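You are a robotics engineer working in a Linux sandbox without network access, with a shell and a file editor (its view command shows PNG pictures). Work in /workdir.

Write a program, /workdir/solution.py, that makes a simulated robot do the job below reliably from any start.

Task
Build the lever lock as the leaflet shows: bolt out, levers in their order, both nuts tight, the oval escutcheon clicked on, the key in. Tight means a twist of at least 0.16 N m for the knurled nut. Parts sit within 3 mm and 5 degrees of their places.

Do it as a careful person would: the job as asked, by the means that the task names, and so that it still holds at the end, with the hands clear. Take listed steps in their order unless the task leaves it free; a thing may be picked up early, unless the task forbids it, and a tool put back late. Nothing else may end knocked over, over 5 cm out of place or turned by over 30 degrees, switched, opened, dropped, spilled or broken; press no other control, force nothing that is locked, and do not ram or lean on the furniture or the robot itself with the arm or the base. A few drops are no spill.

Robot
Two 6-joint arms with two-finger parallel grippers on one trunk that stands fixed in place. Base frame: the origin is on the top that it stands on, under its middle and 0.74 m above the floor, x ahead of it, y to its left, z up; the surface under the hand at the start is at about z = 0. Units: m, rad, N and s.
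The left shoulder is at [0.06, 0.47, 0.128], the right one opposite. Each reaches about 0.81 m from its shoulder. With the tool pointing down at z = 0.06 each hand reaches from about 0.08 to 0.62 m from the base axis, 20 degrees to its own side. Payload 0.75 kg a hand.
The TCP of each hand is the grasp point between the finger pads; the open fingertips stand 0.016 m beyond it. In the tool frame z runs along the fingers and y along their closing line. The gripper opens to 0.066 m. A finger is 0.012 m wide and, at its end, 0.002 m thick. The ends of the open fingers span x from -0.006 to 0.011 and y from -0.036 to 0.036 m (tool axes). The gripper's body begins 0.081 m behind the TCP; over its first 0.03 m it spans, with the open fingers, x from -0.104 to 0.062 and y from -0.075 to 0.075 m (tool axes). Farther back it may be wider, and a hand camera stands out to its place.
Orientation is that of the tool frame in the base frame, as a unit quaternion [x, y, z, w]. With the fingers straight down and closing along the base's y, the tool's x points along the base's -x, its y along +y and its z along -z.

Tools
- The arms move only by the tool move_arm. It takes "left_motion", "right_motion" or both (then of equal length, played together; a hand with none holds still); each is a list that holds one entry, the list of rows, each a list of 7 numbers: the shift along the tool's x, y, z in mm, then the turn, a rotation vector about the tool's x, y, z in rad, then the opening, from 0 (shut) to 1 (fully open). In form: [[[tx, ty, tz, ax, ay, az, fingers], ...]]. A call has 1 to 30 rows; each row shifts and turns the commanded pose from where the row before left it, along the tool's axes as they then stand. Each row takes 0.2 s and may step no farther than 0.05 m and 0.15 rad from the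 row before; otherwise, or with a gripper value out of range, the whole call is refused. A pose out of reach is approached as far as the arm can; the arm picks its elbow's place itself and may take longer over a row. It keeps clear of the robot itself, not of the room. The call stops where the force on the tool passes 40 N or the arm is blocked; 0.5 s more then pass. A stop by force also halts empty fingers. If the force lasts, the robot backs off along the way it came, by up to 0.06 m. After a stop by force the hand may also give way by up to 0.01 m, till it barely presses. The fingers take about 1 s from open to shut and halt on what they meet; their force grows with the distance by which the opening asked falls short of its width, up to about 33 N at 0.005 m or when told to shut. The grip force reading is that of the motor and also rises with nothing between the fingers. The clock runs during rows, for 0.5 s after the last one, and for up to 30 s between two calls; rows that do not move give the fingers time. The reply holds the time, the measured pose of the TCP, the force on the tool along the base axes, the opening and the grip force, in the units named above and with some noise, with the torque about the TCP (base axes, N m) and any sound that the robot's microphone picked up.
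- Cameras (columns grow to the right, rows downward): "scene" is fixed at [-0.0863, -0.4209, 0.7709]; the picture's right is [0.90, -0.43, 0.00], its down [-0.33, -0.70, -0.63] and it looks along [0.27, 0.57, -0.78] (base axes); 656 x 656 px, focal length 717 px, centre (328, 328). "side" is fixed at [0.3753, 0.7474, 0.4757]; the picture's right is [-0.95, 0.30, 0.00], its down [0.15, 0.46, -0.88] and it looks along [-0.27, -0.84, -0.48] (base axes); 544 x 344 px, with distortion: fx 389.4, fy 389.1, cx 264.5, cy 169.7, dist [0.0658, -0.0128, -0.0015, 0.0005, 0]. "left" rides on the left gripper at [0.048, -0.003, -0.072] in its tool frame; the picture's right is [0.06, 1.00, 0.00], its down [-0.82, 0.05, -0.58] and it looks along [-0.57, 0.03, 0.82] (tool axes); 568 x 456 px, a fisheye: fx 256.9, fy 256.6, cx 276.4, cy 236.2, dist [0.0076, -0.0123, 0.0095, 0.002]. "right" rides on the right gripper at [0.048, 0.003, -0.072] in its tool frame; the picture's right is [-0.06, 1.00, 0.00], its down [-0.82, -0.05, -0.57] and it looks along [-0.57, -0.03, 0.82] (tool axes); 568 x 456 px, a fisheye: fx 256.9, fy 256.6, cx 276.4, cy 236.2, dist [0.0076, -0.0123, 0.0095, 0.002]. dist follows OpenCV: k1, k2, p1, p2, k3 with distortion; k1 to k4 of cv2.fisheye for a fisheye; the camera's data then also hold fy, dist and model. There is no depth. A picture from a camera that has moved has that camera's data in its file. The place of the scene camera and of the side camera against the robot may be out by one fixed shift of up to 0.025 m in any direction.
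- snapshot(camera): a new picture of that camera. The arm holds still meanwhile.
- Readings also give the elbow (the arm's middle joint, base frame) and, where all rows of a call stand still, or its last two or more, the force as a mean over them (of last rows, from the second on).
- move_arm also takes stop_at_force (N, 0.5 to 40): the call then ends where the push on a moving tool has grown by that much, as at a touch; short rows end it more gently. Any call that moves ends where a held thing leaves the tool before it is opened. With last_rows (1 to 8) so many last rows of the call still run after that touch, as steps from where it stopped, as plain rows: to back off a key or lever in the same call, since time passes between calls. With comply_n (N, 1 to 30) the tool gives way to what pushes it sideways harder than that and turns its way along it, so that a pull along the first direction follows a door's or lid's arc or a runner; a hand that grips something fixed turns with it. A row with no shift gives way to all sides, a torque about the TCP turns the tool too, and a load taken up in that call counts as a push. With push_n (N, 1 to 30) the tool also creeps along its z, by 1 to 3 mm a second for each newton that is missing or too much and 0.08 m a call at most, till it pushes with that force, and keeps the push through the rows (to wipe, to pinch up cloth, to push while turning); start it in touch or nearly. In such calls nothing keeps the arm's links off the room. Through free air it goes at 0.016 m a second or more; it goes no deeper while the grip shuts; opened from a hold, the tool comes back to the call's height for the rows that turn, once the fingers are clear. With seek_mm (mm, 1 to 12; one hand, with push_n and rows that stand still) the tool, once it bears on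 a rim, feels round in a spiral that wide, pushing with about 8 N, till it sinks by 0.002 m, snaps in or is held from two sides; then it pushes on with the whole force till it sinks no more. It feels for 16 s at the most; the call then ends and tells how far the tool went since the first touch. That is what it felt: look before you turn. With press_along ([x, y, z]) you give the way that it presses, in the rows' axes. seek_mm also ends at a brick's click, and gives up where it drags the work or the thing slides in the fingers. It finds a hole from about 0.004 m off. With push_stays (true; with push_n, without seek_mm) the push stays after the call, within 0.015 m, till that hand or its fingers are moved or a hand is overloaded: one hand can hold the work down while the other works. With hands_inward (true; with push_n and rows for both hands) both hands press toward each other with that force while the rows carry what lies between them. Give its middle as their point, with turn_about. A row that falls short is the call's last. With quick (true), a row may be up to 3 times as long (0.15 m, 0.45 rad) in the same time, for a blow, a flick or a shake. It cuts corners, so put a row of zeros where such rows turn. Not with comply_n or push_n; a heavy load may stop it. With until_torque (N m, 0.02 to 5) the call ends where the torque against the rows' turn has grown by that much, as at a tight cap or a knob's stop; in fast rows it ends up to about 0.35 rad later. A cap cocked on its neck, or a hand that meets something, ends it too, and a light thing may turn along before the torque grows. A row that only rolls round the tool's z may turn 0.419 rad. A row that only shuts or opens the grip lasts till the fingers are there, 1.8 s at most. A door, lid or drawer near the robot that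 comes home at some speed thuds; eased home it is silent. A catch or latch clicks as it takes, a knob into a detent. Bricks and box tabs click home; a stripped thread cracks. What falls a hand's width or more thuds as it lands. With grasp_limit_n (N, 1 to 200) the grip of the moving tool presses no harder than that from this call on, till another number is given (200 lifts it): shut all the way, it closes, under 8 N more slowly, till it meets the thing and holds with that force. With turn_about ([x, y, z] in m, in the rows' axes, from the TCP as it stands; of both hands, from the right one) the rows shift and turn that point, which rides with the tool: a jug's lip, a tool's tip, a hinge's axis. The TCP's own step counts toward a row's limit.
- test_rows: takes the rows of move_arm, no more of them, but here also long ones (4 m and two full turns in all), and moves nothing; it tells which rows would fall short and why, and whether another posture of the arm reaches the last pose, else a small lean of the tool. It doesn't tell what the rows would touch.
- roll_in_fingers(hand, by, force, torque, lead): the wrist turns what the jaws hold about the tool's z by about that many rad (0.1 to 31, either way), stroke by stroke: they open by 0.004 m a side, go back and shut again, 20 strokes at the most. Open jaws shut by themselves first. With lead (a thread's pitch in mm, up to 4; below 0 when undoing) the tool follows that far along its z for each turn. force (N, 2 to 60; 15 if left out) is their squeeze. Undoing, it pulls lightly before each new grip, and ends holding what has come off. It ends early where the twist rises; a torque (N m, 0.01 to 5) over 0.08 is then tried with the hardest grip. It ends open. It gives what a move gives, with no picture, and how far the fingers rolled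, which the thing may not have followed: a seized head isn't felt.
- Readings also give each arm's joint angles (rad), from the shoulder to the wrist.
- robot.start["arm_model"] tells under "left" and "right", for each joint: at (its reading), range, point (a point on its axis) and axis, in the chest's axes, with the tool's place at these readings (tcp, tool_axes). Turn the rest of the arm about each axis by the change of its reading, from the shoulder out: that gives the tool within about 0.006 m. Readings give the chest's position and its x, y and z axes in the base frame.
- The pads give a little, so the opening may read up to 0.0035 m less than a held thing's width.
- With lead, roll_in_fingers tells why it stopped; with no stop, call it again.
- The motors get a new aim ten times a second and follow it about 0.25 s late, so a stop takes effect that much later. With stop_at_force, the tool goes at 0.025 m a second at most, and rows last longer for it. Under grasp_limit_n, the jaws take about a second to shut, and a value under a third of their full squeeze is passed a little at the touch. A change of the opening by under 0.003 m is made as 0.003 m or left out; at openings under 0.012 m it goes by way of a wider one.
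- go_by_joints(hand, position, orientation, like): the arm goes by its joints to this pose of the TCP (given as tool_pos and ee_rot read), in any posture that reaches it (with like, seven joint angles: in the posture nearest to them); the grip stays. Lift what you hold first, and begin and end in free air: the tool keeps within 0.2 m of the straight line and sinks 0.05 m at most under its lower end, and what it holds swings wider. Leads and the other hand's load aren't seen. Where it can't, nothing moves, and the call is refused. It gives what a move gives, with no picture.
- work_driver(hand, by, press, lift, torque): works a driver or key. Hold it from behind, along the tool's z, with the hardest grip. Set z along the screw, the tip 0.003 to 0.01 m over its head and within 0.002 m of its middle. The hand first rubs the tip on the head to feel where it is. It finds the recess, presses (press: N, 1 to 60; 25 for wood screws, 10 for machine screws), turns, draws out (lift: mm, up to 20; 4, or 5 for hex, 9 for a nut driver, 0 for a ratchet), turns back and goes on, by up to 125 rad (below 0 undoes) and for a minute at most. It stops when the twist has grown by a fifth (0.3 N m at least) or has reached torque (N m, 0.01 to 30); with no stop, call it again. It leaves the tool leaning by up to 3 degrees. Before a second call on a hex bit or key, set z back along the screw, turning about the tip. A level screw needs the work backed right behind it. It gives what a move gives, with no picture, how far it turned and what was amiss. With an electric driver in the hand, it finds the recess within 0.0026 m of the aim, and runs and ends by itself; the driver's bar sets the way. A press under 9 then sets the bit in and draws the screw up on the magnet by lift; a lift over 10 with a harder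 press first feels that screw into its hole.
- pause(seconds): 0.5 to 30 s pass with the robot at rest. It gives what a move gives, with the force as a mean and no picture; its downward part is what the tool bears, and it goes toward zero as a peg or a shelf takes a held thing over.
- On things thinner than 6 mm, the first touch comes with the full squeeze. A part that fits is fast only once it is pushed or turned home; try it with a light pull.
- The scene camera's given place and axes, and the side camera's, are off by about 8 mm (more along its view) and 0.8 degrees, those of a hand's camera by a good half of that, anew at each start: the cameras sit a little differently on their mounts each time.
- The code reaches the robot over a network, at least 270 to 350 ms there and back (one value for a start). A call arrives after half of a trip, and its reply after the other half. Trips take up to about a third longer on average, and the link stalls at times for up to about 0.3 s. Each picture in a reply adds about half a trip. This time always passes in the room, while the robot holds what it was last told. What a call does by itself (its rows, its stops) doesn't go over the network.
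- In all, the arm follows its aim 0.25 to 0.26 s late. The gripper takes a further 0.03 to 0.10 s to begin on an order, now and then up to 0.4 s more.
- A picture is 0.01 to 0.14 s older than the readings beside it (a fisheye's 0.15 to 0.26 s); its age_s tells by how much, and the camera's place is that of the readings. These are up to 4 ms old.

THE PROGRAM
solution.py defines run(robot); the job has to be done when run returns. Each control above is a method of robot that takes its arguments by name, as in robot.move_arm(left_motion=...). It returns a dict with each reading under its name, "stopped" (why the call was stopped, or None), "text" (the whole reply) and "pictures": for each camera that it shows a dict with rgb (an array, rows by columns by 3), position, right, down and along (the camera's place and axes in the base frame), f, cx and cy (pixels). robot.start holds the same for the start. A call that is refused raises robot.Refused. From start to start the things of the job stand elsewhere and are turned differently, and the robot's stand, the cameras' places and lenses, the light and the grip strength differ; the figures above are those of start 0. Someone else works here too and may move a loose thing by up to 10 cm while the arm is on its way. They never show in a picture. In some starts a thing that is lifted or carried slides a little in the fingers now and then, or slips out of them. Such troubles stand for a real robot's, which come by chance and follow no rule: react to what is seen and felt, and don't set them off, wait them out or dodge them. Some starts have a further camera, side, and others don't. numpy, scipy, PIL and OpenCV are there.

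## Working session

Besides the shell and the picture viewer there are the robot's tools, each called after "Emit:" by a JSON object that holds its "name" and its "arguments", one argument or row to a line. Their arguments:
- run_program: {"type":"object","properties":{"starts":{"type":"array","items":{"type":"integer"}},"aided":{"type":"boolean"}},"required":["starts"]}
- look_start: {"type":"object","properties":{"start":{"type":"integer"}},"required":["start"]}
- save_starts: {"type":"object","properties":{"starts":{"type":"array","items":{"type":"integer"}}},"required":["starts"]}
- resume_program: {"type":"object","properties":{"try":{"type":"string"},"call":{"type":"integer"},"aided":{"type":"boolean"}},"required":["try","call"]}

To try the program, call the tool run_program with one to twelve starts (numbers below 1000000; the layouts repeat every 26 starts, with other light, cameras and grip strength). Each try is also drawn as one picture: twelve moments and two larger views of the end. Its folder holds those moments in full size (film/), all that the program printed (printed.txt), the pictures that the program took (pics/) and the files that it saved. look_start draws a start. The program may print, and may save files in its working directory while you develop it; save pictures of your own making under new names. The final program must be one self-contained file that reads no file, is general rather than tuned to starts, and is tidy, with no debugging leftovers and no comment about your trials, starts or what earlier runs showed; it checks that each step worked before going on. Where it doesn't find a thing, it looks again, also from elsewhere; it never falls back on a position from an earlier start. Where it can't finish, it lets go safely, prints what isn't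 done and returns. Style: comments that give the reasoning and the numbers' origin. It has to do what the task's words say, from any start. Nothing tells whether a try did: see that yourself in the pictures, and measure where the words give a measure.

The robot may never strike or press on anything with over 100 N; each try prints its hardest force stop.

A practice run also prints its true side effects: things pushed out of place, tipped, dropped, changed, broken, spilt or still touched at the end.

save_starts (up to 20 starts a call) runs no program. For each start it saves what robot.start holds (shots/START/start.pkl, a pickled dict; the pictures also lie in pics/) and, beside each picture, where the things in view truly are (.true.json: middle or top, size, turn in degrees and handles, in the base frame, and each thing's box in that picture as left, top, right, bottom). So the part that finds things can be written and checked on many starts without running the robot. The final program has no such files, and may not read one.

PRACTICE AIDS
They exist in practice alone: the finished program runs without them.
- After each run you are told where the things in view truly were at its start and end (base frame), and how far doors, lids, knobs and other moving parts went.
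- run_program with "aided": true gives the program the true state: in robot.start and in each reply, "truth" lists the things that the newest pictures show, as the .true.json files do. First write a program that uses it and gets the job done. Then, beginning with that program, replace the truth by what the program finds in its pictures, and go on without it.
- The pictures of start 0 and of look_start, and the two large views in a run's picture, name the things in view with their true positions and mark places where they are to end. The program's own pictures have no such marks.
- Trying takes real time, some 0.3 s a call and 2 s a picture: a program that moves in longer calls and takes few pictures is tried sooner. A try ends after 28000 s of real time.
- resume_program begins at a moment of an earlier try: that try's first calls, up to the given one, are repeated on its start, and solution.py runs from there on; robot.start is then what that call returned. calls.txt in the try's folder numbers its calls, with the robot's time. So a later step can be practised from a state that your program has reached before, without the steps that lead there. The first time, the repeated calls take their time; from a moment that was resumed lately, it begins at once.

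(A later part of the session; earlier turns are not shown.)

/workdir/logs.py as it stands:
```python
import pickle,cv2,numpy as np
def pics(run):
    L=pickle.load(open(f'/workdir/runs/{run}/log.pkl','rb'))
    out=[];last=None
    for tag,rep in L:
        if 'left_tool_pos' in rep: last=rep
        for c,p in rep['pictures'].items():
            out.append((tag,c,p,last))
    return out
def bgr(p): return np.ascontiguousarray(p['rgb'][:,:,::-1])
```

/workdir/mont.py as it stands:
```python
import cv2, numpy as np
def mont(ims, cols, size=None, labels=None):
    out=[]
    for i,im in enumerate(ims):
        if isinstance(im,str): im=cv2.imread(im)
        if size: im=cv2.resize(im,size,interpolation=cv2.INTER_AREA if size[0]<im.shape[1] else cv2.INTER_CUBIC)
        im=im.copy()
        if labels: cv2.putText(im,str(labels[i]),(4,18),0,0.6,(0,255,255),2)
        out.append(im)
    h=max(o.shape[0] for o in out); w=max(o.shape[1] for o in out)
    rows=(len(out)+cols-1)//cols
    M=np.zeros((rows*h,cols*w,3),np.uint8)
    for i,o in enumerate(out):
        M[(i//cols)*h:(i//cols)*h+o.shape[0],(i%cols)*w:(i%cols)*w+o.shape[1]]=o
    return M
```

View /workdir/v/a.png

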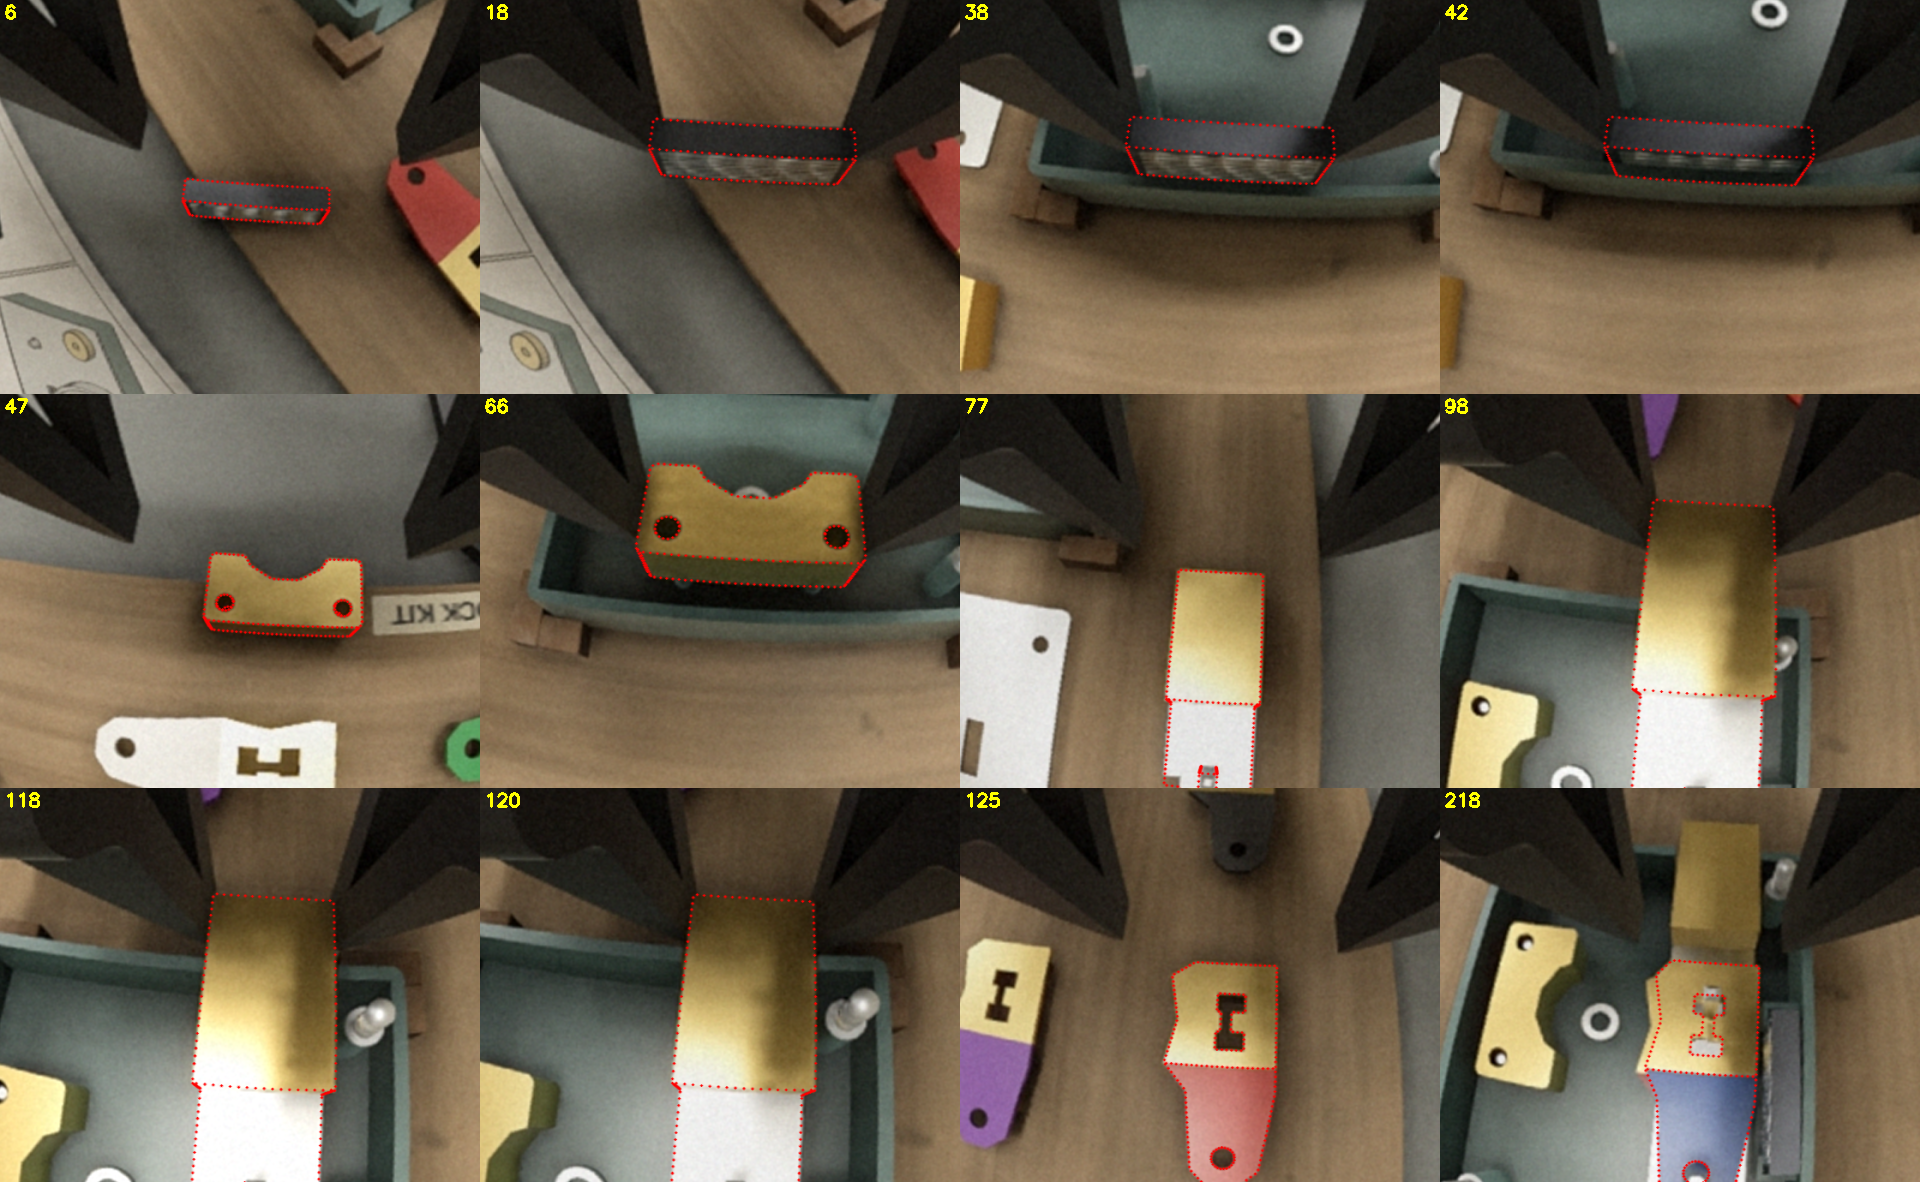

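```bash
cd /workdir && ls && wc -l src/*.py ex/*.py dev.py && cat mk.sh && cat src/a_geometry.py src/b_view.py
```

```text
__pycache__
anch5.py
cams5.pkl
cams5b.pkl
case_fit.pkl
case_fit2.pkl
case_fit3.pkl
dev.py
ex
finger.pkl
logs.py
m_case.py
m_case2.py
m_case3.py
m_finger.py
m_parts.py
mk.sh
mont.py
old
pics
runs
shots
solution.py
src
start0
t.py
t2.py
t8.pkl
truth.py
v
  198 src/a_geometry.py
  188 src/b_view.py
   57 src/c_chain.py
   75 src/d_fingers.py
  164 src/e_parts.py
  168 src/f_arm.py
   82 src/g_relief.py
  100 src/h_scene.py
   79 src/i_planning.py
   63 src/j_handling.py
   73 src/z_log.py
    9 ex/e1.py
  142 dev.py
 1398 total
#!/bin/bash
# mk.sh [experiment]: build solution.py
cd /workdir
if [ -z "$1" ]; then cat src/[a-y]_*.py > solution.py; else cat src/[a-y]_*.py src/z_log.py ex/$1.py > solution.py; fi
python3 -m py_compile solution.py && wc -l solution.py
import cv2
import numpy as np
from scipy.spatial.transform import Rotation

# --------------------------------------------------------------------------------------
# Poses: 4 x 4 matrices in millimetres; angles are given in degrees.
# --------------------------------------------------------------------------------------

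X, Y, Z = np.eye(3)


def pose(place=(0, 0, 0), axes=None):
    T = np.eye(4)
    T[:3, 3] = place
    if axes is not None:
        T[:3, :3] = axes
    return T


def shift(x=0.0, y=0.0, z=0.0):
    return pose((x, y, z))


def turn(axis, degrees):
    return pose(axes=Rotation.from_rotvec(np.radians(degrees) * unit(axis)).as_matrix())


def inverse(T):
    return pose(-T[:3, :3].T @ T[:3, 3], T[:3, :3].T)


def carry(T, points):
    return np.asarray(points, float) @ T[:3, :3].T + T[:3, 3]


def unit(v):
    v = np.asarray(v, float)
    return v / np.maximum(np.linalg.norm(v, axis=-1, keepdims=True), 1e-12)


def as_pose(step):
    """The pose for six numbers: a shift in mm and a rotation vector in degrees."""
    return pose(step[:3], Rotation.from_rotvec(np.radians(step[3:])).as_matrix())


def as_step(T):
    return np.r_[T[:3, 3], np.degrees(Rotation.from_matrix(T[:3, :3]).as_rotvec())]


def gap(A, B):
    """How far two poses are apart: (mm, degrees)."""
    step = as_step(inverse(A) @ B)
    return np.linalg.norm(step[:3]), np.linalg.norm(step[3:])


def yaw_of(T):
    return np.degrees(np.arctan2(T[1, 0] - T[0, 1], T[0, 0] + T[1, 1]))


def tilt_of(T):
    return np.degrees(np.arccos(np.clip(T[2, 2], -1, 1)))


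def wrap(degrees):
    return (degrees + 180) % 360 - 180


def doubt(sigmas, frame=np.eye(4)):
    """The covariance of a pose whose errors (3 in mm, 3 in degrees) are independent in `frame`."""
    R, arm = frame[:3, :3], np.radians(np.cross(frame[:3, 3], frame[:3, :3].T).T)
    root = np.block([[R, arm], [np.zeros((3, 3)), R]]) * sigmas
    return root @ root.T


# --------------------------------------------------------------------------------------
# Shapes: every thing is a few prisms, seen by the cameras as sample points on their edges.
# --------------------------------------------------------------------------------------

def box(x0, x1, y0, y1):
    return np.array([(x0, y0), (x1, y0), (x1, y1), (x0, y1)], float)


def oval(x, y, rx, ry=None, corners=24):
    a = np.arange(corners) * 2 * np.pi / corners
    return np.c_[x + rx * np.cos(a), y + (ry or rx) * np.sin(a)]


def rounded_box(x0, x1, y0, y1, radius):
    centres = [(x1 - radius, y1 - radius), (x0 + radius, y1 - radius),
               (x0 + radius, y0 + radius), (x1 - radius, y0 + radius)]
    return np.vstack([oval(x, y, radius, corners=16)[np.arange(4 * i, 4 * i + 5) % 16]
                      for i, (x, y) in enumerate(centres)])


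def cross2(a, b):
    return a[..., 0] * b[..., 1] - a[..., 1] * b[..., 0]


class Prism:
    """An outline with holes, raised from z0 to z1 in `frame`. `rims` names the ends whose
    edges show ("t" top, "b" bottom, "s" the sides); `tag` lets a fit pick out or skip it."""

    def __init__(self, outline, z0, z1, holes=(), frame=None, rims="tbs", tag="", sparse=1):
        self.rings = []
        for i, ring in enumerate([outline, *holes]):
            ring = np.asarray(ring, float)
            anticlockwise = cross2(ring, np.roll(ring, -1, 0)).sum() > 0
            self.rings.append(ring if anticlockwise == (i == 0) else ring[::-1])
        self.z0, self.z1, self.rims, self.tag, self.sparse = z0, z1, rims, tag, sparse
        self.frame = np.eye(4) if frame is None else frame
        self.starts = np.vstack(self.rings)
        self.sides = np.vstack([np.roll(ring, -1, 0) - ring for ring in self.rings])
        self.low, self.high = self.starts.min(0), self.starts.max(0)
        self.corners = carry(self.frame, [(*corner, z) for z in (z0, z1) for corner in self.rings[0]])

    def contains(self, points):
        """Even-odd test of plane points against the outline and its holes."""
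        rel = points[:, None] - self.starts
        rise = self.sides[:, 1]
        spans = (rel[..., 1] >= 0) != (rel[..., 1] >= rise)
        return (spans & ((cross2(self.sides, rel) > 0) == (rise > 0))).sum(1) % 2 == 1

    def hides(self, points, eye):
        """Which lines of sight from `points` to `eye` run through this prism."""
        back = inverse(self.frame)
        points, eye = carry(back, points), carry(back, eye)
        way = eye - points
        way[np.abs(way) < 1e-9] = 1e-9
        t0 = (np.r_[self.low, self.z0] - points) / way
        t1 = (np.r_[self.high, self.z1] - points) / way
        enter = np.maximum(np.minimum(t0, t1).max(1), 0)
        leave = np.minimum(np.maximum(t0, t1).min(1), 1)
        hidden = enter < leave
        near = np.flatnonzero(hidden)
        if len(near):
            a = (points[near] + way[near] * enter[near, None])[:, :2]
            d = (way[near] * (leave - enter)[near, None])[:, :2]
            rel = self.starts - a[:, None]
            det = cross2(d[:, None], self.sides)
            det[np.abs(det) < 1e-12] = 1e-12
            s, t = cross2(rel, self.sides) / det, cross2(rel, d[:, None]) / det
            crossed = ((s > 0) & (s < 1) & (t >= 0) & (t <= 1)).any(1)
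            hidden[near] = crossed | self.contains(a + d / 2)
        return hidden

    def edges(self):
        """Its edges as (start, end, normal of one face, normal of the other, smooth)."""
        for ring in self.rings:
            way = unit(np.roll(ring, -1, 0) - ring)
            normals = np.c_[way[:, 1], -way[:, 0], np.zeros(len(ring))]
            for i, a in enumerate(ring):
                b = ring[(i + 1) % len(ring)]
                if "t" in self.rims:
                    yield np.r_[a, self.z1], np.r_[b, self.z1], Z, normals[i], False
                if "b" in self.rims:
                    yield np.r_[a, self.z0], np.r_[b, self.z0], -Z, normals[i], False
                if "s" in self.rims and self.z1 - self.z0 > 3.5:
                    smooth = normals[i] @ normals[i - 1] > 0.85
                    yield np.r_[a, self.z0], np.r_[a, self.z1], normals[i - 1], normals[i], smooth


class Shape:
    """Prisms and painted lines (start, end, normal of their face), sampled `spacing` mm apart."""

    def __init__(self, prisms, lines=(), spacing=2.0, counts=None):
        self.prisms = prisms
        edges = [(carry(p.frame, a), carry(p.frame, b), p.frame[:3, :3] @ n, p.frame[:3, :3] @ m,
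                  smooth, p.tag, p.sparse) for p in prisms for a, b, n, m, smooth in p.edges()]
        edges += [(np.array(a, float), np.array(b, float), n, n, False, "line", 1) for a, b, n in lines]
        a, b, n, m, smooth, tags, sparse = (np.array(column) for column in zip(*edges))
        length = np.linalg.norm(b - a, axis=1) / sparse
        self.counts = np.maximum(np.round(length / spacing), 1).astype(int) if counts is None else counts
        self.edge = np.repeat(np.arange(len(a)), self.counts)
        part = np.concatenate([(np.arange(k) + 0.5) / k for k in self.counts])
        self.points = a[self.edge] + (b - a)[self.edge] * part[:, None]
        self.tangents = unit(b - a)[self.edge]
        self.normals = n[self.edge], m[self.edge]
        self.smooth, self.tags = smooth[self.edge], tags[self.edge]
        self.weights = np.minimum(length / self.counts / spacing, 1)[self.edge]
        self.corners = np.vstack([prism.corners for prism in prisms] + [self.points[self.tags == "line"]])
        self.low, self.high = self.corners.min(0), self.corners.max(0)
        self.middle = (self.low + self.high) / 2

    def hides(self, points, eye):
        hidden = np.zeros(len(points), bool)
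        for prism in self.prisms:
            hidden |= prism.hides(points, eye)
        return hidden

    def seen_from(self, eye):
        """Which samples show from `eye`; a round side shows only where it is the outline."""
        sight = unit(eye - self.points)
        one, other = ((sight * n).sum(1) > 0 for n in self.normals)
        seen = np.where(self.smooth, one != other, one | other)
        lifted = self.points + 0.3 * sight + 0.1 * unit(self.normals[0] + self.normals[1])
        seen[seen] = ~self.hides(lifted[seen], eye)
        return seen


# --------------------------------------------------------------------------------------
# Pictures, and fitting a shape's edges to them
# --------------------------------------------------------------------------------------

class View:
    """One picture with its lens and the camera's pose (right, down, along)."""

    def __init__(self, picture):
        self.rgb = picture["rgb"].astype(np.float32)
        axes = np.column_stack([picture["right"], picture["down"], picture["along"]])
        self.pose = pose(1000 * np.asarray(picture["position"]), Rotation.from_matrix(axes).as_matrix())
        self.focal = np.array([picture["f"], picture.get("fy", picture["f"])])
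        self.centre = np.array([picture["cx"], picture["cy"]])
        self.fisheye = picture.get("model") == "fisheye"
        self.dist = np.asarray(picture.get("dist", np.zeros(5)), float)
        self.smoothed = cv2.GaussianBlur(self.rgb, (0, 0), 0.6)
        self.maps = {}
        self.free = np.ones(self.rgb.shape[:2], np.uint8)      # 0 where nothing can be seen
        if self.fisheye:
            self.free[:] = 0                                    # the lens fills a circle only
            cv2.circle(self.free, tuple(int(c) for c in self.centre), 272, 1, -1)
        self.free[:3] = self.free[-3:] = self.free[:, :3] = self.free[:, -3:] = 0

    @property
    def eye(self):
        return self.pose[:3, 3]

    def bend(self, angle):
        return angle * np.polyval(np.r_[self.dist[3::-1], 1], angle ** 2)

    def project(self, points):
        P = (np.asarray(points, float) - self.eye) @ self.pose[:3, :3]
        if self.fisheye:
            r = np.maximum(np.hypot(P[..., 0], P[..., 1]), 1e-9)
            flat = P[..., :2] * (self.bend(np.minimum(np.arctan2(r, P[..., 2]), 1.6)) / r)[..., None]
        else:
            flat = P[..., :2] / np.maximum(P[..., 2:], 1e-3)
            r2 = np.minimum((flat ** 2).sum(-1, keepdims=True), 2)
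            flat = flat * (1 + self.dist[0] * r2 + self.dist[1] * r2 ** 2)
        return flat * self.focal + self.centre

    def rays(self, pixels):
        flat = (np.asarray(pixels, float) - self.centre) / self.focal
        r = np.maximum(np.linalg.norm(flat, axis=-1, keepdims=True), 1e-9)
        if self.fisheye:
            table = np.linspace(0, 1.6, 400)
            angle = np.interp(r, self.bend(table), table)
        else:
            table = np.linspace(0, 1.4, 400)
            angle = np.arctan(np.interp(r, table * (1 + self.dist[0] * table ** 2 + self.dist[1] * table ** 4), table))
        return np.concatenate([flat / r * np.sin(angle), np.cos(angle)], -1) @ self.pose[:3, :3].T

    def on_level(self, pixels, z):
        rays = self.rays(pixels)
        return self.eye + rays * (z - self.eye[2]) / np.minimum(rays[..., 2:], -1e-3)

    def sample(self, image, pixels, how=cv2.INTER_LINEAR):
        grid = np.asarray(pixels, np.float32)
        flat = grid.reshape(len(grid), -1, 2)
        return cv2.remap(image, flat, None, how).reshape(grid.shape[:-1] + image.shape[2:])

    def is_free(self, pixels):
        return self.sample(self.free, pixels, cv2.INTER_NEAREST) > 0

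    def edge_maps(self, spread):
        """Edge strength (0 to 1) in eight directions, each widened by `spread` pixels."""
        if spread not in self.maps:
            level = self.smoothed.mean(2) + 40
            gx, gy = (cv2.Sobel(self.smoothed, cv2.CV_32F, i, 1 - i, scale=1 / 8) / level[..., None]
                      for i in (1, 0))
            xx, xy, yy = (gx * gx).mean(2), (gx * gy).mean(2), (gy * gy).mean(2)
            strength = np.sqrt(np.hypot(xx - yy, 2 * xy))
            strength = strength ** 2 / (strength ** 2 + 0.035 ** 2) * self.free
            angle = np.arctan2(2 * xy, xx - yy)
            disc = cv2.getStructuringElement(cv2.MORPH_ELLIPSE, (2 * spread + 1,) * 2)
            maps = []
            for k in range(8):
                along = strength * np.maximum(np.cos(angle - k * np.pi / 4), 0) ** 2
                maps.append(cv2.GaussianBlur(cv2.dilate(along.astype(np.float32), disc), (0, 0), 0.4 + spread / 2))
            self.maps[spread] = np.array(maps)
        return self.maps[spread]

    def outline(self, shape, T, others=(), skip=()):
        """The shape's visible samples: their indices, pixels, normals in the picture and weights."""
        seen = shape.seen_from(carry(inverse(T), self.eye)) & ~np.isin(shape.tags, skip)
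        index = np.flatnonzero(seen)
        points = carry(T, shape.points[index])
        pixels = self.project(points)
        keep = self.is_free(pixels) if len(index) else np.zeros(0, bool)
        lifted = points + 0.5 * unit(self.eye - points)
        for other, place in others:
            back = inverse(place)
            keep[keep] = ~other.hides(carry(back, lifted[keep]), carry(back, self.eye))
        index, points, pixels = index[keep], points[keep], pixels[keep]
        tangents = shape.tangents[index] @ T[:3, :3].T
        along = unit(self.project(points + 0.2 * tangents) - pixels)
        broadside = np.linalg.norm(np.cross(tangents, unit(self.eye - points)), axis=1)
        return index, pixels, along[:, ::-1] * (1, -1), shape.weights[index] * broadside

    def trace(self, pixels, normals, reach):
        """Looks `reach` pixels to both sides of each pixel for the likeliest edge. Gives its
        offset, its strength (0 to 1) and which way it turns brighter."""
        steps = np.arange(-reach - 1.5, reach + 1.6, 0.5)
        along = normals[:, ::-1] * (1, -1)
        line = pixels[:, None] + normals[:, None] * steps[:, None]
        profile = sum(self.sample(self.smoothed, line + k * along[:, None]) for k in (-1, 0, 1)) / 3
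        slope = profile[:, 2:] - profile[:, :-2]
        steep = np.sqrt((slope ** 2).mean(2))
        strength = steep / (profile[:, 1:-1].mean(2) + 40)
        strength = strength ** 2 / (strength ** 2 + 0.03 ** 2) * self.is_free(line[:, 1:-1])
        peak = (steep[:, 1:-1] >= steep[:, :-2]) & (steep[:, 1:-1] > steep[:, 2:])
        merit = peak * strength[:, 1:-1] * steep[:, 1:-1] ** 0.3 * np.exp(-(steps[2:-2] / (reach + 0.5)) ** 2)
        rows, best = np.arange(len(pixels)), merit.argmax(1) + 1
        left, mid, right = (steep[rows, best + k] for k in (-1, 0, 1))
        offset = steps[best + 1] + 0.25 * np.clip((right - left) / np.maximum(2 * mid - left - right, 1e-6), -1, 1)
        found = strength[rows, best] * (merit.max(1) > 0)
        return offset, found, slope[rows, best].mean(1) / np.maximum(mid, 1e-6)


class Fit:
    """A fitted pose, its covariance, how much of the shape's visible edges was found there
    (0 to 1), and how many samples that rests on."""

    def __init__(self, T, cov, support=0.0, count=0.0):
        self.pose, self.cov, self.support, self.count = T, cov, support, count


def fit(shape, start, views, cov, reaches=(4, 3, 2, 1.5), prior=None, others=(), skip=()):
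    """Moves the shape till its edges lie on those in the pictures. `cov` tells how far, in the
    shape's own axes, the pose is expected to differ from `prior`. A seventh unknown takes up
    glare, which makes bright faces look a fraction of a pixel wider all round."""
    T, glare = start, 0.0
    prior = start if prior is None else prior
    pull = np.eye(7) / 0.4 ** 2
    pull[:6, :6] = np.linalg.inv(cov)
    for reach in reaches:
        traces = []
        for view in views:
            index, pixels, normals, weights = view.outline(shape, T, others, skip)
            if len(index):
                offset, found, sign = view.trace(pixels, normals, reach)
                aims = (pixels * normals).sum(1) + offset
                traces.append((view, shape.points[index], normals, aims, weights, found, sign))
        if not traces:
            return Fit(prior, cov)
        for _ in range(3):
            H, g = pull.copy(), -pull @ np.r_[as_step(inverse(prior) @ T), glare]
            support = count = 0.0
            for view, points, normals, aims, weights, found, sign in traces:
                at = (view.project(carry(T, points + 0.05 * np.eye(4, 3)[:, None])) * normals).sum(2)
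                across = (at[:3] - at[3]).T / 0.05
                J = np.c_[across, np.radians(np.cross(points, across)), -sign]
                miss = aims - at[3] + glare * sign
                # Neighbouring samples err together, so each counts as if it were off by a pixel.
                w = weights * found / (1 + (miss / (0.3 * reach + 0.1)) ** 2) ** 2
                H += J.T @ (J * w[:, None])
                g += J.T @ (w * miss)
                support += (weights * found * np.exp(-(miss / 1.2) ** 2)).sum()
                count += weights.sum()
            step = np.linalg.solve(H, g)
            T, glare = T @ as_pose(step[:6]), glare + step[6]
    return Fit(T, np.linalg.inv(H)[:6, :6], support / max(count, 1e-6), count)


def sweep(view, shape, poses, radius, spread=2, others=(), skip=(), keep=4):
    """Slides the shape, at each of the poses, up to `radius` pixels over the picture. Gives the
    best (score, pose); a slide is taken as a swing of the pose about the camera."""
    maps = view.edge_maps(spread)
    height, width = maps.shape[1:]
    steps = np.arange(-(radius // spread) * spread, radius + 1, spread)
    slides = np.stack(np.meshgrid(steps, steps), -1).reshape(-1, 2)
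    results = []
    for T in poses:
        index, pixels, normals, weights = view.outline(shape, T, others, skip)
        if len(index) < 8:
            continue
        some = slice(None, None, len(index) // 200 + 1)
        way = np.round(np.arctan2(normals[some, 1], normals[some, 0]) * 8 / np.pi).astype(int) % 8
        at = np.round(pixels[some]).astype(int) + slides[:, None]
        scores = maps[way, np.clip(at[..., 1], 0, height - 1), np.clip(at[..., 0], 0, width - 1)]
        scores = scores @ weights[some] / weights[some].sum()
        middle = pixels.mean(0)
        a, b = view.rays(np.array([middle, middle + slides[scores.argmax()]]))
        swing = pose(axes=Rotation.from_rotvec(np.cross(a, b)).as_matrix())
        results.append((scores.max(), pose(view.eye) @ swing @ pose(-view.eye) @ T))
    return sorted(results, key=lambda result: -result[0])[:keep]
```

```bash
cd /workdir && cat src/c_chain.py src/d_fingers.py src/e_parts.py
```

```text
# --------------------------------------------------------------------------------------
# Kinematics
# --------------------------------------------------------------------------------------

MOVING = [0, 1, 3, 4, 5, 6]         # the third of the seven joints in the readings is a dummy
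DOWN = turn(Y, 180)                 # fingers straight down, closing along y, camera towards -x


class Chain:
    """An arm's six joints as arm_model gives them; joint angles are in radians."""

    def __init__(self, start, hand):
        model = start["arm_model"][hand]
        chest = pose(1000 * np.array(start["chest position"]))
        self.zero = np.array(model["at"])[MOVING]
        self.limits = np.array(model["range"])[MOVING]
        self.points = carry(chest, 1000 * np.array(model["point"])[MOVING])
        self.axes = unit(np.array(model["axis"])[MOVING])
        axes = Rotation.from_matrix(np.array(model["tool_axes"]).T).as_matrix()
        self.tool = chest @ pose(1000 * np.array(model["tcp"]), axes)
        self.skews = np.cross(self.axes[:, None], np.eye(3)).transpose(0, 2, 1)

    def spread(self, q):
        """The tool's pose, and a point on each joint's axis and that axis, at the angles q."""
        angle = (q - self.zero)[:, None, None]
        turns = np.eye(3) + np.sin(angle) * self.skews + (1 - np.cos(angle)) * self.skews @ self.skews
        R, p = np.eye(3), np.zeros(3)
        points, axes = np.empty((6, 3)), np.empty((6, 3))
        for i in range(6):
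            points[i], axes[i] = R @ self.points[i] + p, R @ self.axes[i]
            R = R @ turns[i]
            p = points[i] - R @ self.points[i]
        return pose(p, R) @ self.tool, points, axes

    def forward(self, q):
        return self.spread(q)[0]

    def jacobian(self, q):
        """The tool's pose, and its shift (mm) and turn (rad) in base axes per radian of each joint."""
        T, points, axes = self.spread(q)
        return T, np.vstack([np.cross(axes, T[:3, 3] - points).T, axes.T])

    def solve(self, target, q):
        """The joint angles near q that reach the target, or None."""
        scale = np.r_[1, 1, 1, 200, 200, 200]
        for _ in range(30):
            T, J = self.jacobian(q)
            miss = scale * np.r_[target[:3, 3] - T[:3, 3],
                                 Rotation.from_matrix(target[:3, :3] @ T[:3, :3].T).as_rotvec()]
            if np.abs(miss).max() < 0.005:
                return q
            J = J * scale[:, None]
            step = np.linalg.solve(J.T @ J + np.eye(6), J.T @ miss)
            q = q + step * min(1, 0.6 / np.abs(step).max())
        return None


# --------------------------------------------------------------------------------------
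# The fingers, in the tool frame. Measured in hand pictures taken at several openings: each is
# a triangular frame whose inner face leans in by 1 in 10, so that the tips meet first.
# --------------------------------------------------------------------------------------

TIP = 16.0                          # the tips stand this far beyond the TCP
PAD = 3.15                          # x of the middle of the 10 mm wide tips
WIDEST = 66.0


def on_finger(x, z, thickness=0.0):
    return (x, 0.1 * (TIP - z) + thickness, z)


def bulge(angles, thickness):
    return [on_finger(16.3 + 11.2 * np.cos(a), -49.7 + 11.2 * np.sin(a), thickness) for a in np.radians(angles)]


# The edges of a finger that its own camera sees against the background.
FINGER_EDGES = [[on_finger(-1.8, TIP), on_finger(8.1, TIP)],
                [on_finger(-1.8, TIP), on_finger(-25.1, -50)],
                [on_finger(8.1, TIP, 1.55), on_finger(17.84, -32, 18.46)],
                bulge(range(-20, 51, 10), 18.85),
                [on_finger(-15, -55.5), on_finger(16, -55.5)]]
# Convex pieces that make up a finger: the tip, the middle and the root.
FINGER_PIECES = [[on_finger(x, z, t) for z, xs, thick in sections for x in xs for t in (0, thick)] for sections in (
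    [(TIP, (-1.8, 8.1), 1.6), (-36, (-20.2, 18.7), 19)],
    [(-36, (-20.2, 18.7), 19), (-42, (-22.3, 24.7), 19), (-47, (-24, 27.4), 19), (-54, (-26, 27.4), 19),
     (-60, (-24, 21), 19)],
    [(-60, (-19, 19), 19), (-78, (-19, 19), 19)])]


def both_fingers(points, opening):
    return [np.asarray(points) * (1, side, 1) + (0, side * opening / 2, 0) for side in (1, -1)]


def along_all_edges(corners, steps=5):
    """Points on all lines between the corners: a fisheye bends a convex body's edges."""
    corners = np.asarray(corners, float)
    parts = np.linspace(0, 1, steps + 1)[:, None, None, None]
    return (corners * parts + corners[:, None] * (1 - parts)).reshape(-1, 3)


def blank_fingers(view, tool, opening, margin=2):
    """Marks what the fingers cover in a hand picture as not to be seen."""
    covered = np.zeros_like(view.free)
    for piece in FINGER_PIECES:
        for points in both_fingers(along_all_edges(piece), opening):
            pixels = view.project(carry(tool, points)).astype(np.float32)
            cv2.fillConvexPoly(covered, np.round(16 * cv2.convexHull(pixels)).astype(np.int32), 1, shift=4)
    view.free[cv2.dilate(covered, cv2.getStructuringElement(cv2.MORPH_ELLIPSE, (2 * margin + 1,) * 2)) > 0] = 0


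def find_fingers(view, tool, opening):
    """Where the tool truly is for this camera, from the outline of its dark, open fingers."""
    lines = [(a, b, -side * Y) for edge in FINGER_EDGES
             for side, points in zip((1, -1), both_fingers(edge, opening)) for a, b in zip(points, points[1:])]
    shape = Shape([], lines, spacing=1.5)
    index, pixels, normals, _ = view.outline(shape, tool)
    # Of many shifts, take the one where it is darkest just inside the outline and lightest outside.
    cores = both_fingers(on_finger(0, -25, 6), opening)
    inward = view.project(carry(tool, np.where(shape.points[index, 1:2] > 0, *cores))) - pixels
    normals *= np.sign((normals * inward).sum(1))[:, None]
    light = np.log(cv2.GaussianBlur(view.rgb.max(2), (0, 0), 2) + 10)
    steps = np.arange(-12, 12.1, 1.5)
    shifts = np.stack(np.meshgrid(steps, steps, steps), -1).reshape(-1, 3)
    at = view.project(carry(tool, shape.points[index[::2]] + shifts[:, None]))
    contrast = view.sample(light, at - 4 * normals[::2]) - view.sample(light, at + 4 * normals[::2])
    best = shifts[(np.clip(contrast, -0.7, 0.7) * view.is_free(at)).mean(1).argmax()]
    # Only the edge at the fingers' root tells their distance, so the fit starts from several.
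    cov = doubt((5, 5, 5, 0.7, 0.7, 0.7))
    first = fit(shape, tool @ pose(best), [view], cov, (6, 4, 3))
    return max((fit(shape, first.pose @ shift(-0.1 * z, 0, z), [view], cov, (6, 4, 3, 2, 1.5), tool)
                for z in np.arange(-4, 4.1, 0.8)), key=lambda found: found.support)

# --------------------------------------------------------------------------------------
# The kit, measured in close hand pictures. The world frame has its origin under the middle
# of the case, on the board; the bolt shoots along +y. Each part's own axes are those of the
# world once it is in its place.
# --------------------------------------------------------------------------------------

TABLE = -12.0                       # the board is 12 mm thick
BOARD = (-141, 129, -300, 300)
FLOOR, RIM = 4.0, 24.0              # heights of the case's floor and of its walls
PIVOT, KEYHOLE, BOSS = (22, -34), (-10, 8), (-16.5, 7.9)
STUDS = [(41, 49), (-34, -48)]
STUD_TOP, PIVOT_TOP = 36.0, 33.0
PLATE, LEVER = 2.5, 2.4             # thickness of the bolt's plate and of a lever
CAP = 2.0                           # and of the cap's plate


def case_prisms():
    wall = [(35.6, 62), (48.5, 62), (50, 60.5), (50, -60.5), (48.5, -62), (-48.5, -62), (-50, -60.5), (-50, 60.5),
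            (-48.5, 62), (8.4, 62), (8.4, 59), (-47, 59), (-47, -59), (47, -59), (47, 59), (35.6, 59)]
    prisms = [Prism(wall, FLOOR, RIM), Prism(rounded_box(-50, 50, -62, 62, 2), 0, FLOOR, rims=""),
              Prism(oval(*KEYHOLE, 5.8), FLOOR, 7, [oval(*KEYHOLE, 3)], rims="t"),
              Prism(oval(*PIVOT, 3), FLOOR, 30, rims=""), Prism(oval(*PIVOT, 1.8), 30, PIVOT_TOP, rims="t"),
              Prism(box(36.75, 38.5, -27.8, 7.8), FLOOR, 11.2, rims="tb")]
    for stud in STUDS:
        prisms += [Prism(oval(*stud, 4.1), FLOOR, RIM, rims="t"), Prism(oval(*stud, 2.5), RIM, STUD_TOP, rims="ts")]
    for side in (1, -1):            # the ward block's two pins, and the two ends of the comb's pocket
        prisms += [Prism(oval(-34, 8 + 18 * side, 2.35), FLOOR, 15.5, rims=""),
                   Prism(oval(-34, 8 + 18 * side, 1.3), 15.5, 18, rims="t")]
        end = np.array([(47, 22.85), (38.5, 22.85), (38.5, 17.8), (36.75, 17.8), (36.75, 24.6), (47, 24.6)])
        prisms.append(Prism(end * (1, side) + (0, -10), FLOOR, 19))
    return prisms


def board_prisms():
    """The board with its label, and what stands fixed on it: the blocks that hold the case,
    the key's holder, two pegs and the stands of the levers and of the escutcheon."""
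    prisms = [Prism(box(*BOARD), TABLE, 0, rims="tb", sparse=3),
              Prism(box(-138, -123.5, 195.5, 293), -1, 0, rims="t", sparse=2),
              Prism(box(-95, -61, -262, -238), 0, 26, rims=""), Prism(oval(-106, -135, 10, 22), 0, 10, rims="")]
    corner = np.array([(50, 48), (59, 48), (59, 71), (38, 71), (38, 62), (50, 62)])
    prisms += [Prism(corner * (a, b), 0, 9, rims="") for a in (1, -1) for b in (1, -1)]
    prisms += [Prism(oval(x, -262, 2, corners=8), 0, 7, rims="") for x in (14, 75)]
    return prisms + [Prism(box(x - 6, x + 6, y - 4, y + 56), 0, 10, rims="") for x in (69, -6, -81) for y in (120, 225)]


class Grip:
    """The pads close along `axis` on a part that is `width` wide there, their tips 3 mm beyond
    `centre`. The hand may pitch about that axis, and stay up to `give` mm higher to keep
    clear. A grip that is not `final` only serves to turn the part over or to move it."""

    def __init__(self, centre, axis, width, give, pitches=(0,), final=True, pad=PAD):
        self.width, self.give, self.final = width, give, final
        self.holds = [(pose(centre) @ turn(axis, pitch) @ turn(Z, yaw + 90 * axis[0]) @ DOWN @ shift(-pad, 0, 3 - TIP), pitch)
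                      for pitch in pitches for yaw in (0, 180)]


ANY_PITCH = np.arange(-180, 180, 7.5)


class Part:
    """`seat` is its place in the lock; it first meets the lock `entry` mm above that, and may be
    let go `drop` mm above it. `alike` are turns after which it is the same, `rests` the ways
    that it can lie on a flat top."""

    def __init__(self, name, shape, seat, grips, entry, drop, alike=(np.eye(4),), rests=(np.eye(4),)):
        self.name, self.shape, self.seat, self.grips = name, shape, seat, grips
        self.entry, self.drop, self.alike, self.rests = entry, drop, alike, rests
        self.pose = None            # where it was seen last
        self.seated = False

    def lying(self, rest, x, y, yaw, level):
        """Its pose when it rests that way with its middle over (x, y)."""
        T = turn(Z, yaw) @ rest
        middle = carry(T, self.shape.middle)
        return shift(x - middle[0], y - middle[1], level - carry(T, self.shape.corners)[:, 2].min()) @ T

    @property
    def middle(self):
        return carry(self.pose, self.shape.middle)


def comb():
    # Six bright leaves, one for each lever, show on the side that faces the levers.
    leaves = [((-3.5, -21, z), (-3.5, 21, z), -X) for z in (2.9, 17.8)]
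    leaves += [((-3.5, y, 2.9), (-3.5, y, 17.8), -X) for y in (-21, 21)]
    return Part("spring comb", Shape([Prism(box(-3.5, 3.5, -22, 22), 0, 19)], leaves, 1.5), shift(42.75, -10, FLOOR),
                [Grip((-2.6, 0, 16), Y, 44, 1), Grip((0, 0, 10), Y, 44, 4.5, ANY_PITCH, False)], 16, 4,
                rests=[turn(Y, a) for a in (0, 90, -90, 180)])


def ward():
    half = np.array([(-6, 23), (-5, 24), (15, 24), (16, 23), (16, 13.2), (12.6, 11), (8.7, 4.2)])
    outline = np.vstack([half, half[::-1] * (1, -1)])
    shape = Shape([Prism(outline, 0, 16, [oval(0, y, 2.65, corners=16) for y in (18, -18)])], spacing=1.5)
    return Part("ward block", shape, shift(-34, 8, FLOOR),
                [Grip((4, 0, 10), Y, 48, 3), Grip((5, 0, 8), Y, 48, 4, ANY_PITCH, False)], 14, 2,
                rests=[turn(Y, a) for a in (0, 90, -90)])


def bolt():
    plate = [(12.75, -6.7), (12.75, 70), (-12.75, 70), (-12.75, 43), (-7.9, 43), (-7.9, 35), (-12.75, 35), (-12.75, -6.7)]
    shape = Shape([Prism(plate, 0, PLATE, [box(-3.4, 3.4, -3.3, 14)], rims="t"), Prism(box(-13, 13, 70, 110), 0, 16),
                   Prism(box(-2.2, 2.2, 45.8, 50.2), PLATE, 26, rims="ts")], spacing=1.5)
    return Part("bolt", shape, shift(*PIVOT, FLOOR),
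                [Grip((0, 90, 9), Y, 40, 3), Grip((0, 105, 11), X, 26, 2),
                 Grip((0, 90, 9), Y, 40, 3, ANY_PITCH, False), Grip((0, 85, 8), X, 26, 4, (-30, -15, 0, 15, 30), False)],
                PIVOT_TOP - FLOOR, 2, rests=[turn(Y, a) for a in (0, 90, -90)])


def lever(colour, level, belly, slot):
    """The levers differ in how far their belly stands out and in where the gate's slot is."""
    outline = [(14, 20), (14, 61), (-12, 61), (-belly, 56), (2.9 - belly, 42), (-belly, 28), (-12, 20),
               (-9.1, -4), (-4, -9), (4, -9), (10, -4)]
    gate = [(side * x + (slot if x < 2 else 0), y) for side in (1, -1) for x, y in
            [(4.3, 33.1), (4.3, 38.8), (1.6, 38.8), (1.6, 45.1), (4.3, 45.1), (4.3, 51)][::side]]
    shape = Shape([Prism(outline, 0, LEVER, [oval(0, 0, 3.3), gate], rims="t")],
                  [((14, 27.8, LEVER), (-belly, 27.8, LEVER), Z)], 1.5)
    height = FLOOR + PLATE + level * LEVER
    return Part(colour + " lever", shape, shift(*PIVOT, height),
                [Grip(((14 - belly) / 2, 56, 1.2), X, 14 + belly, 2.3)], PIVOT_TOP - height, 6)


def cap():
    a = np.radians(np.linspace(-140, 140, 17))
    keyhole = np.vstack([3.1 * np.c_[np.cos(a), np.sin(a)], [(-2.6, 1.85), (-14.8, 1.85), (-14.8, -1.85), (-2.6, -1.85)]])
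    holes = [oval(*stud, 2.9) for stud in STUDS] + [oval(*PIVOT, 3.7), box(18.6, 25.5, -1.9, 17.9)]
    shape = Shape([Prism(rounded_box(-50, 50, -62, 62, 3), 0, CAP, holes, rims="t"),
                   Prism(oval(*BOSS, 31.4, 18.9, 32), CAP, 13, [keyhole + KEYHOLE]),
                   Prism(oval(*BOSS, 31.4, 18.9, 32), 13, 15, [oval(*BOSS, 29, 17.2, 32)], rims="t")])
    return Part("cap", shape, shift(z=RIM), [Grip((*BOSS, 8), Y, 37.8, 3)], STUD_TOP - RIM, 1)


def nut(stud):
    hole = [oval(0, 0, 2.7, corners=16)]
    shape = Shape([Prism(oval(0, 0, 11.7), 5, 14, hole), Prism(oval(0, 0, 5.5, corners=16), 0, 5, hole)], spacing=1.5)
    # The final grip has the nut on the tool's own axis, about which the wrist will turn it.
    return Part("nut", shape, shift(*stud, RIM + CAP),
                [Grip((0, 0, 9.5), Y, 23.4, 1.5, pad=0), Grip((0, 0, 9.5), Y, 23.4, 3, ANY_PITCH, False)],
                STUD_TOP - RIM - CAP, 0, [turn(Z, a) for a in range(0, 360, 15)], [turn(Y, a) for a in (0, 90, 180)])


def escutcheon():
    shape = Shape([Prism(oval(0, 0, 28, 16.5, 32), 0, 1.2, [rounded_box(-10, 10, -3.7, 3.7, 2.5)], rims=""),
                   Prism(oval(0, 0, 28, 16.5, 32), 0, 1.2, [oval(0, 0, 20, 10)], rims="t"),
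                   Prism(oval(0, 0, 22, 10.8, 32), 1.2, 3, [rounded_box(-10, 10, -3.7, 3.7, 2.5)], rims="t")], spacing=1.5)
    return Part("escutcheon", shape, shift(*BOSS, RIM + 13), [Grip((0, 0, 1.5), Y, 33, 1.5)], 3, 5,
                [turn(Z, a) for a in (0, 180)])


def key():
    shape = Shape([Prism(oval(0, 0, 2.5, corners=16), 0, 57, rims="s"),
                   Prism(oval(0, 70, 14, corners=32), -2.2, 2.2, [oval(0, 70, 7)], turn(X, 90)),
                   Prism(box(-14, -2, -1.3, 1.3), 5, 20)], spacing=1.5)
    return Part("key", shape, shift(*KEYHOLE, FLOOR), [Grip((0, 0, 68), X, 28, 1, (0, 15, -15, 25, -25, 35, -35))],
                RIM + 16 - FLOOR, 3)


def kit():
    """The parts in the order of the leaflet's steps."""
    levers = [("red", 19.0, -1.4), ("white", 13.2, 1.6), ("blue", 16.1, 0.1),
              ("black", 21.0, -2.4), ("green", 14.6, 0.8), ("purple", 17.6, -0.7)]
    return [comb(), ward(), bolt(), *(lever(colour, level, *cut) for level, (colour, *cut) in enumerate(levers)),
            cap(), *map(nut, STUDS), escutcheon(), key()]
```

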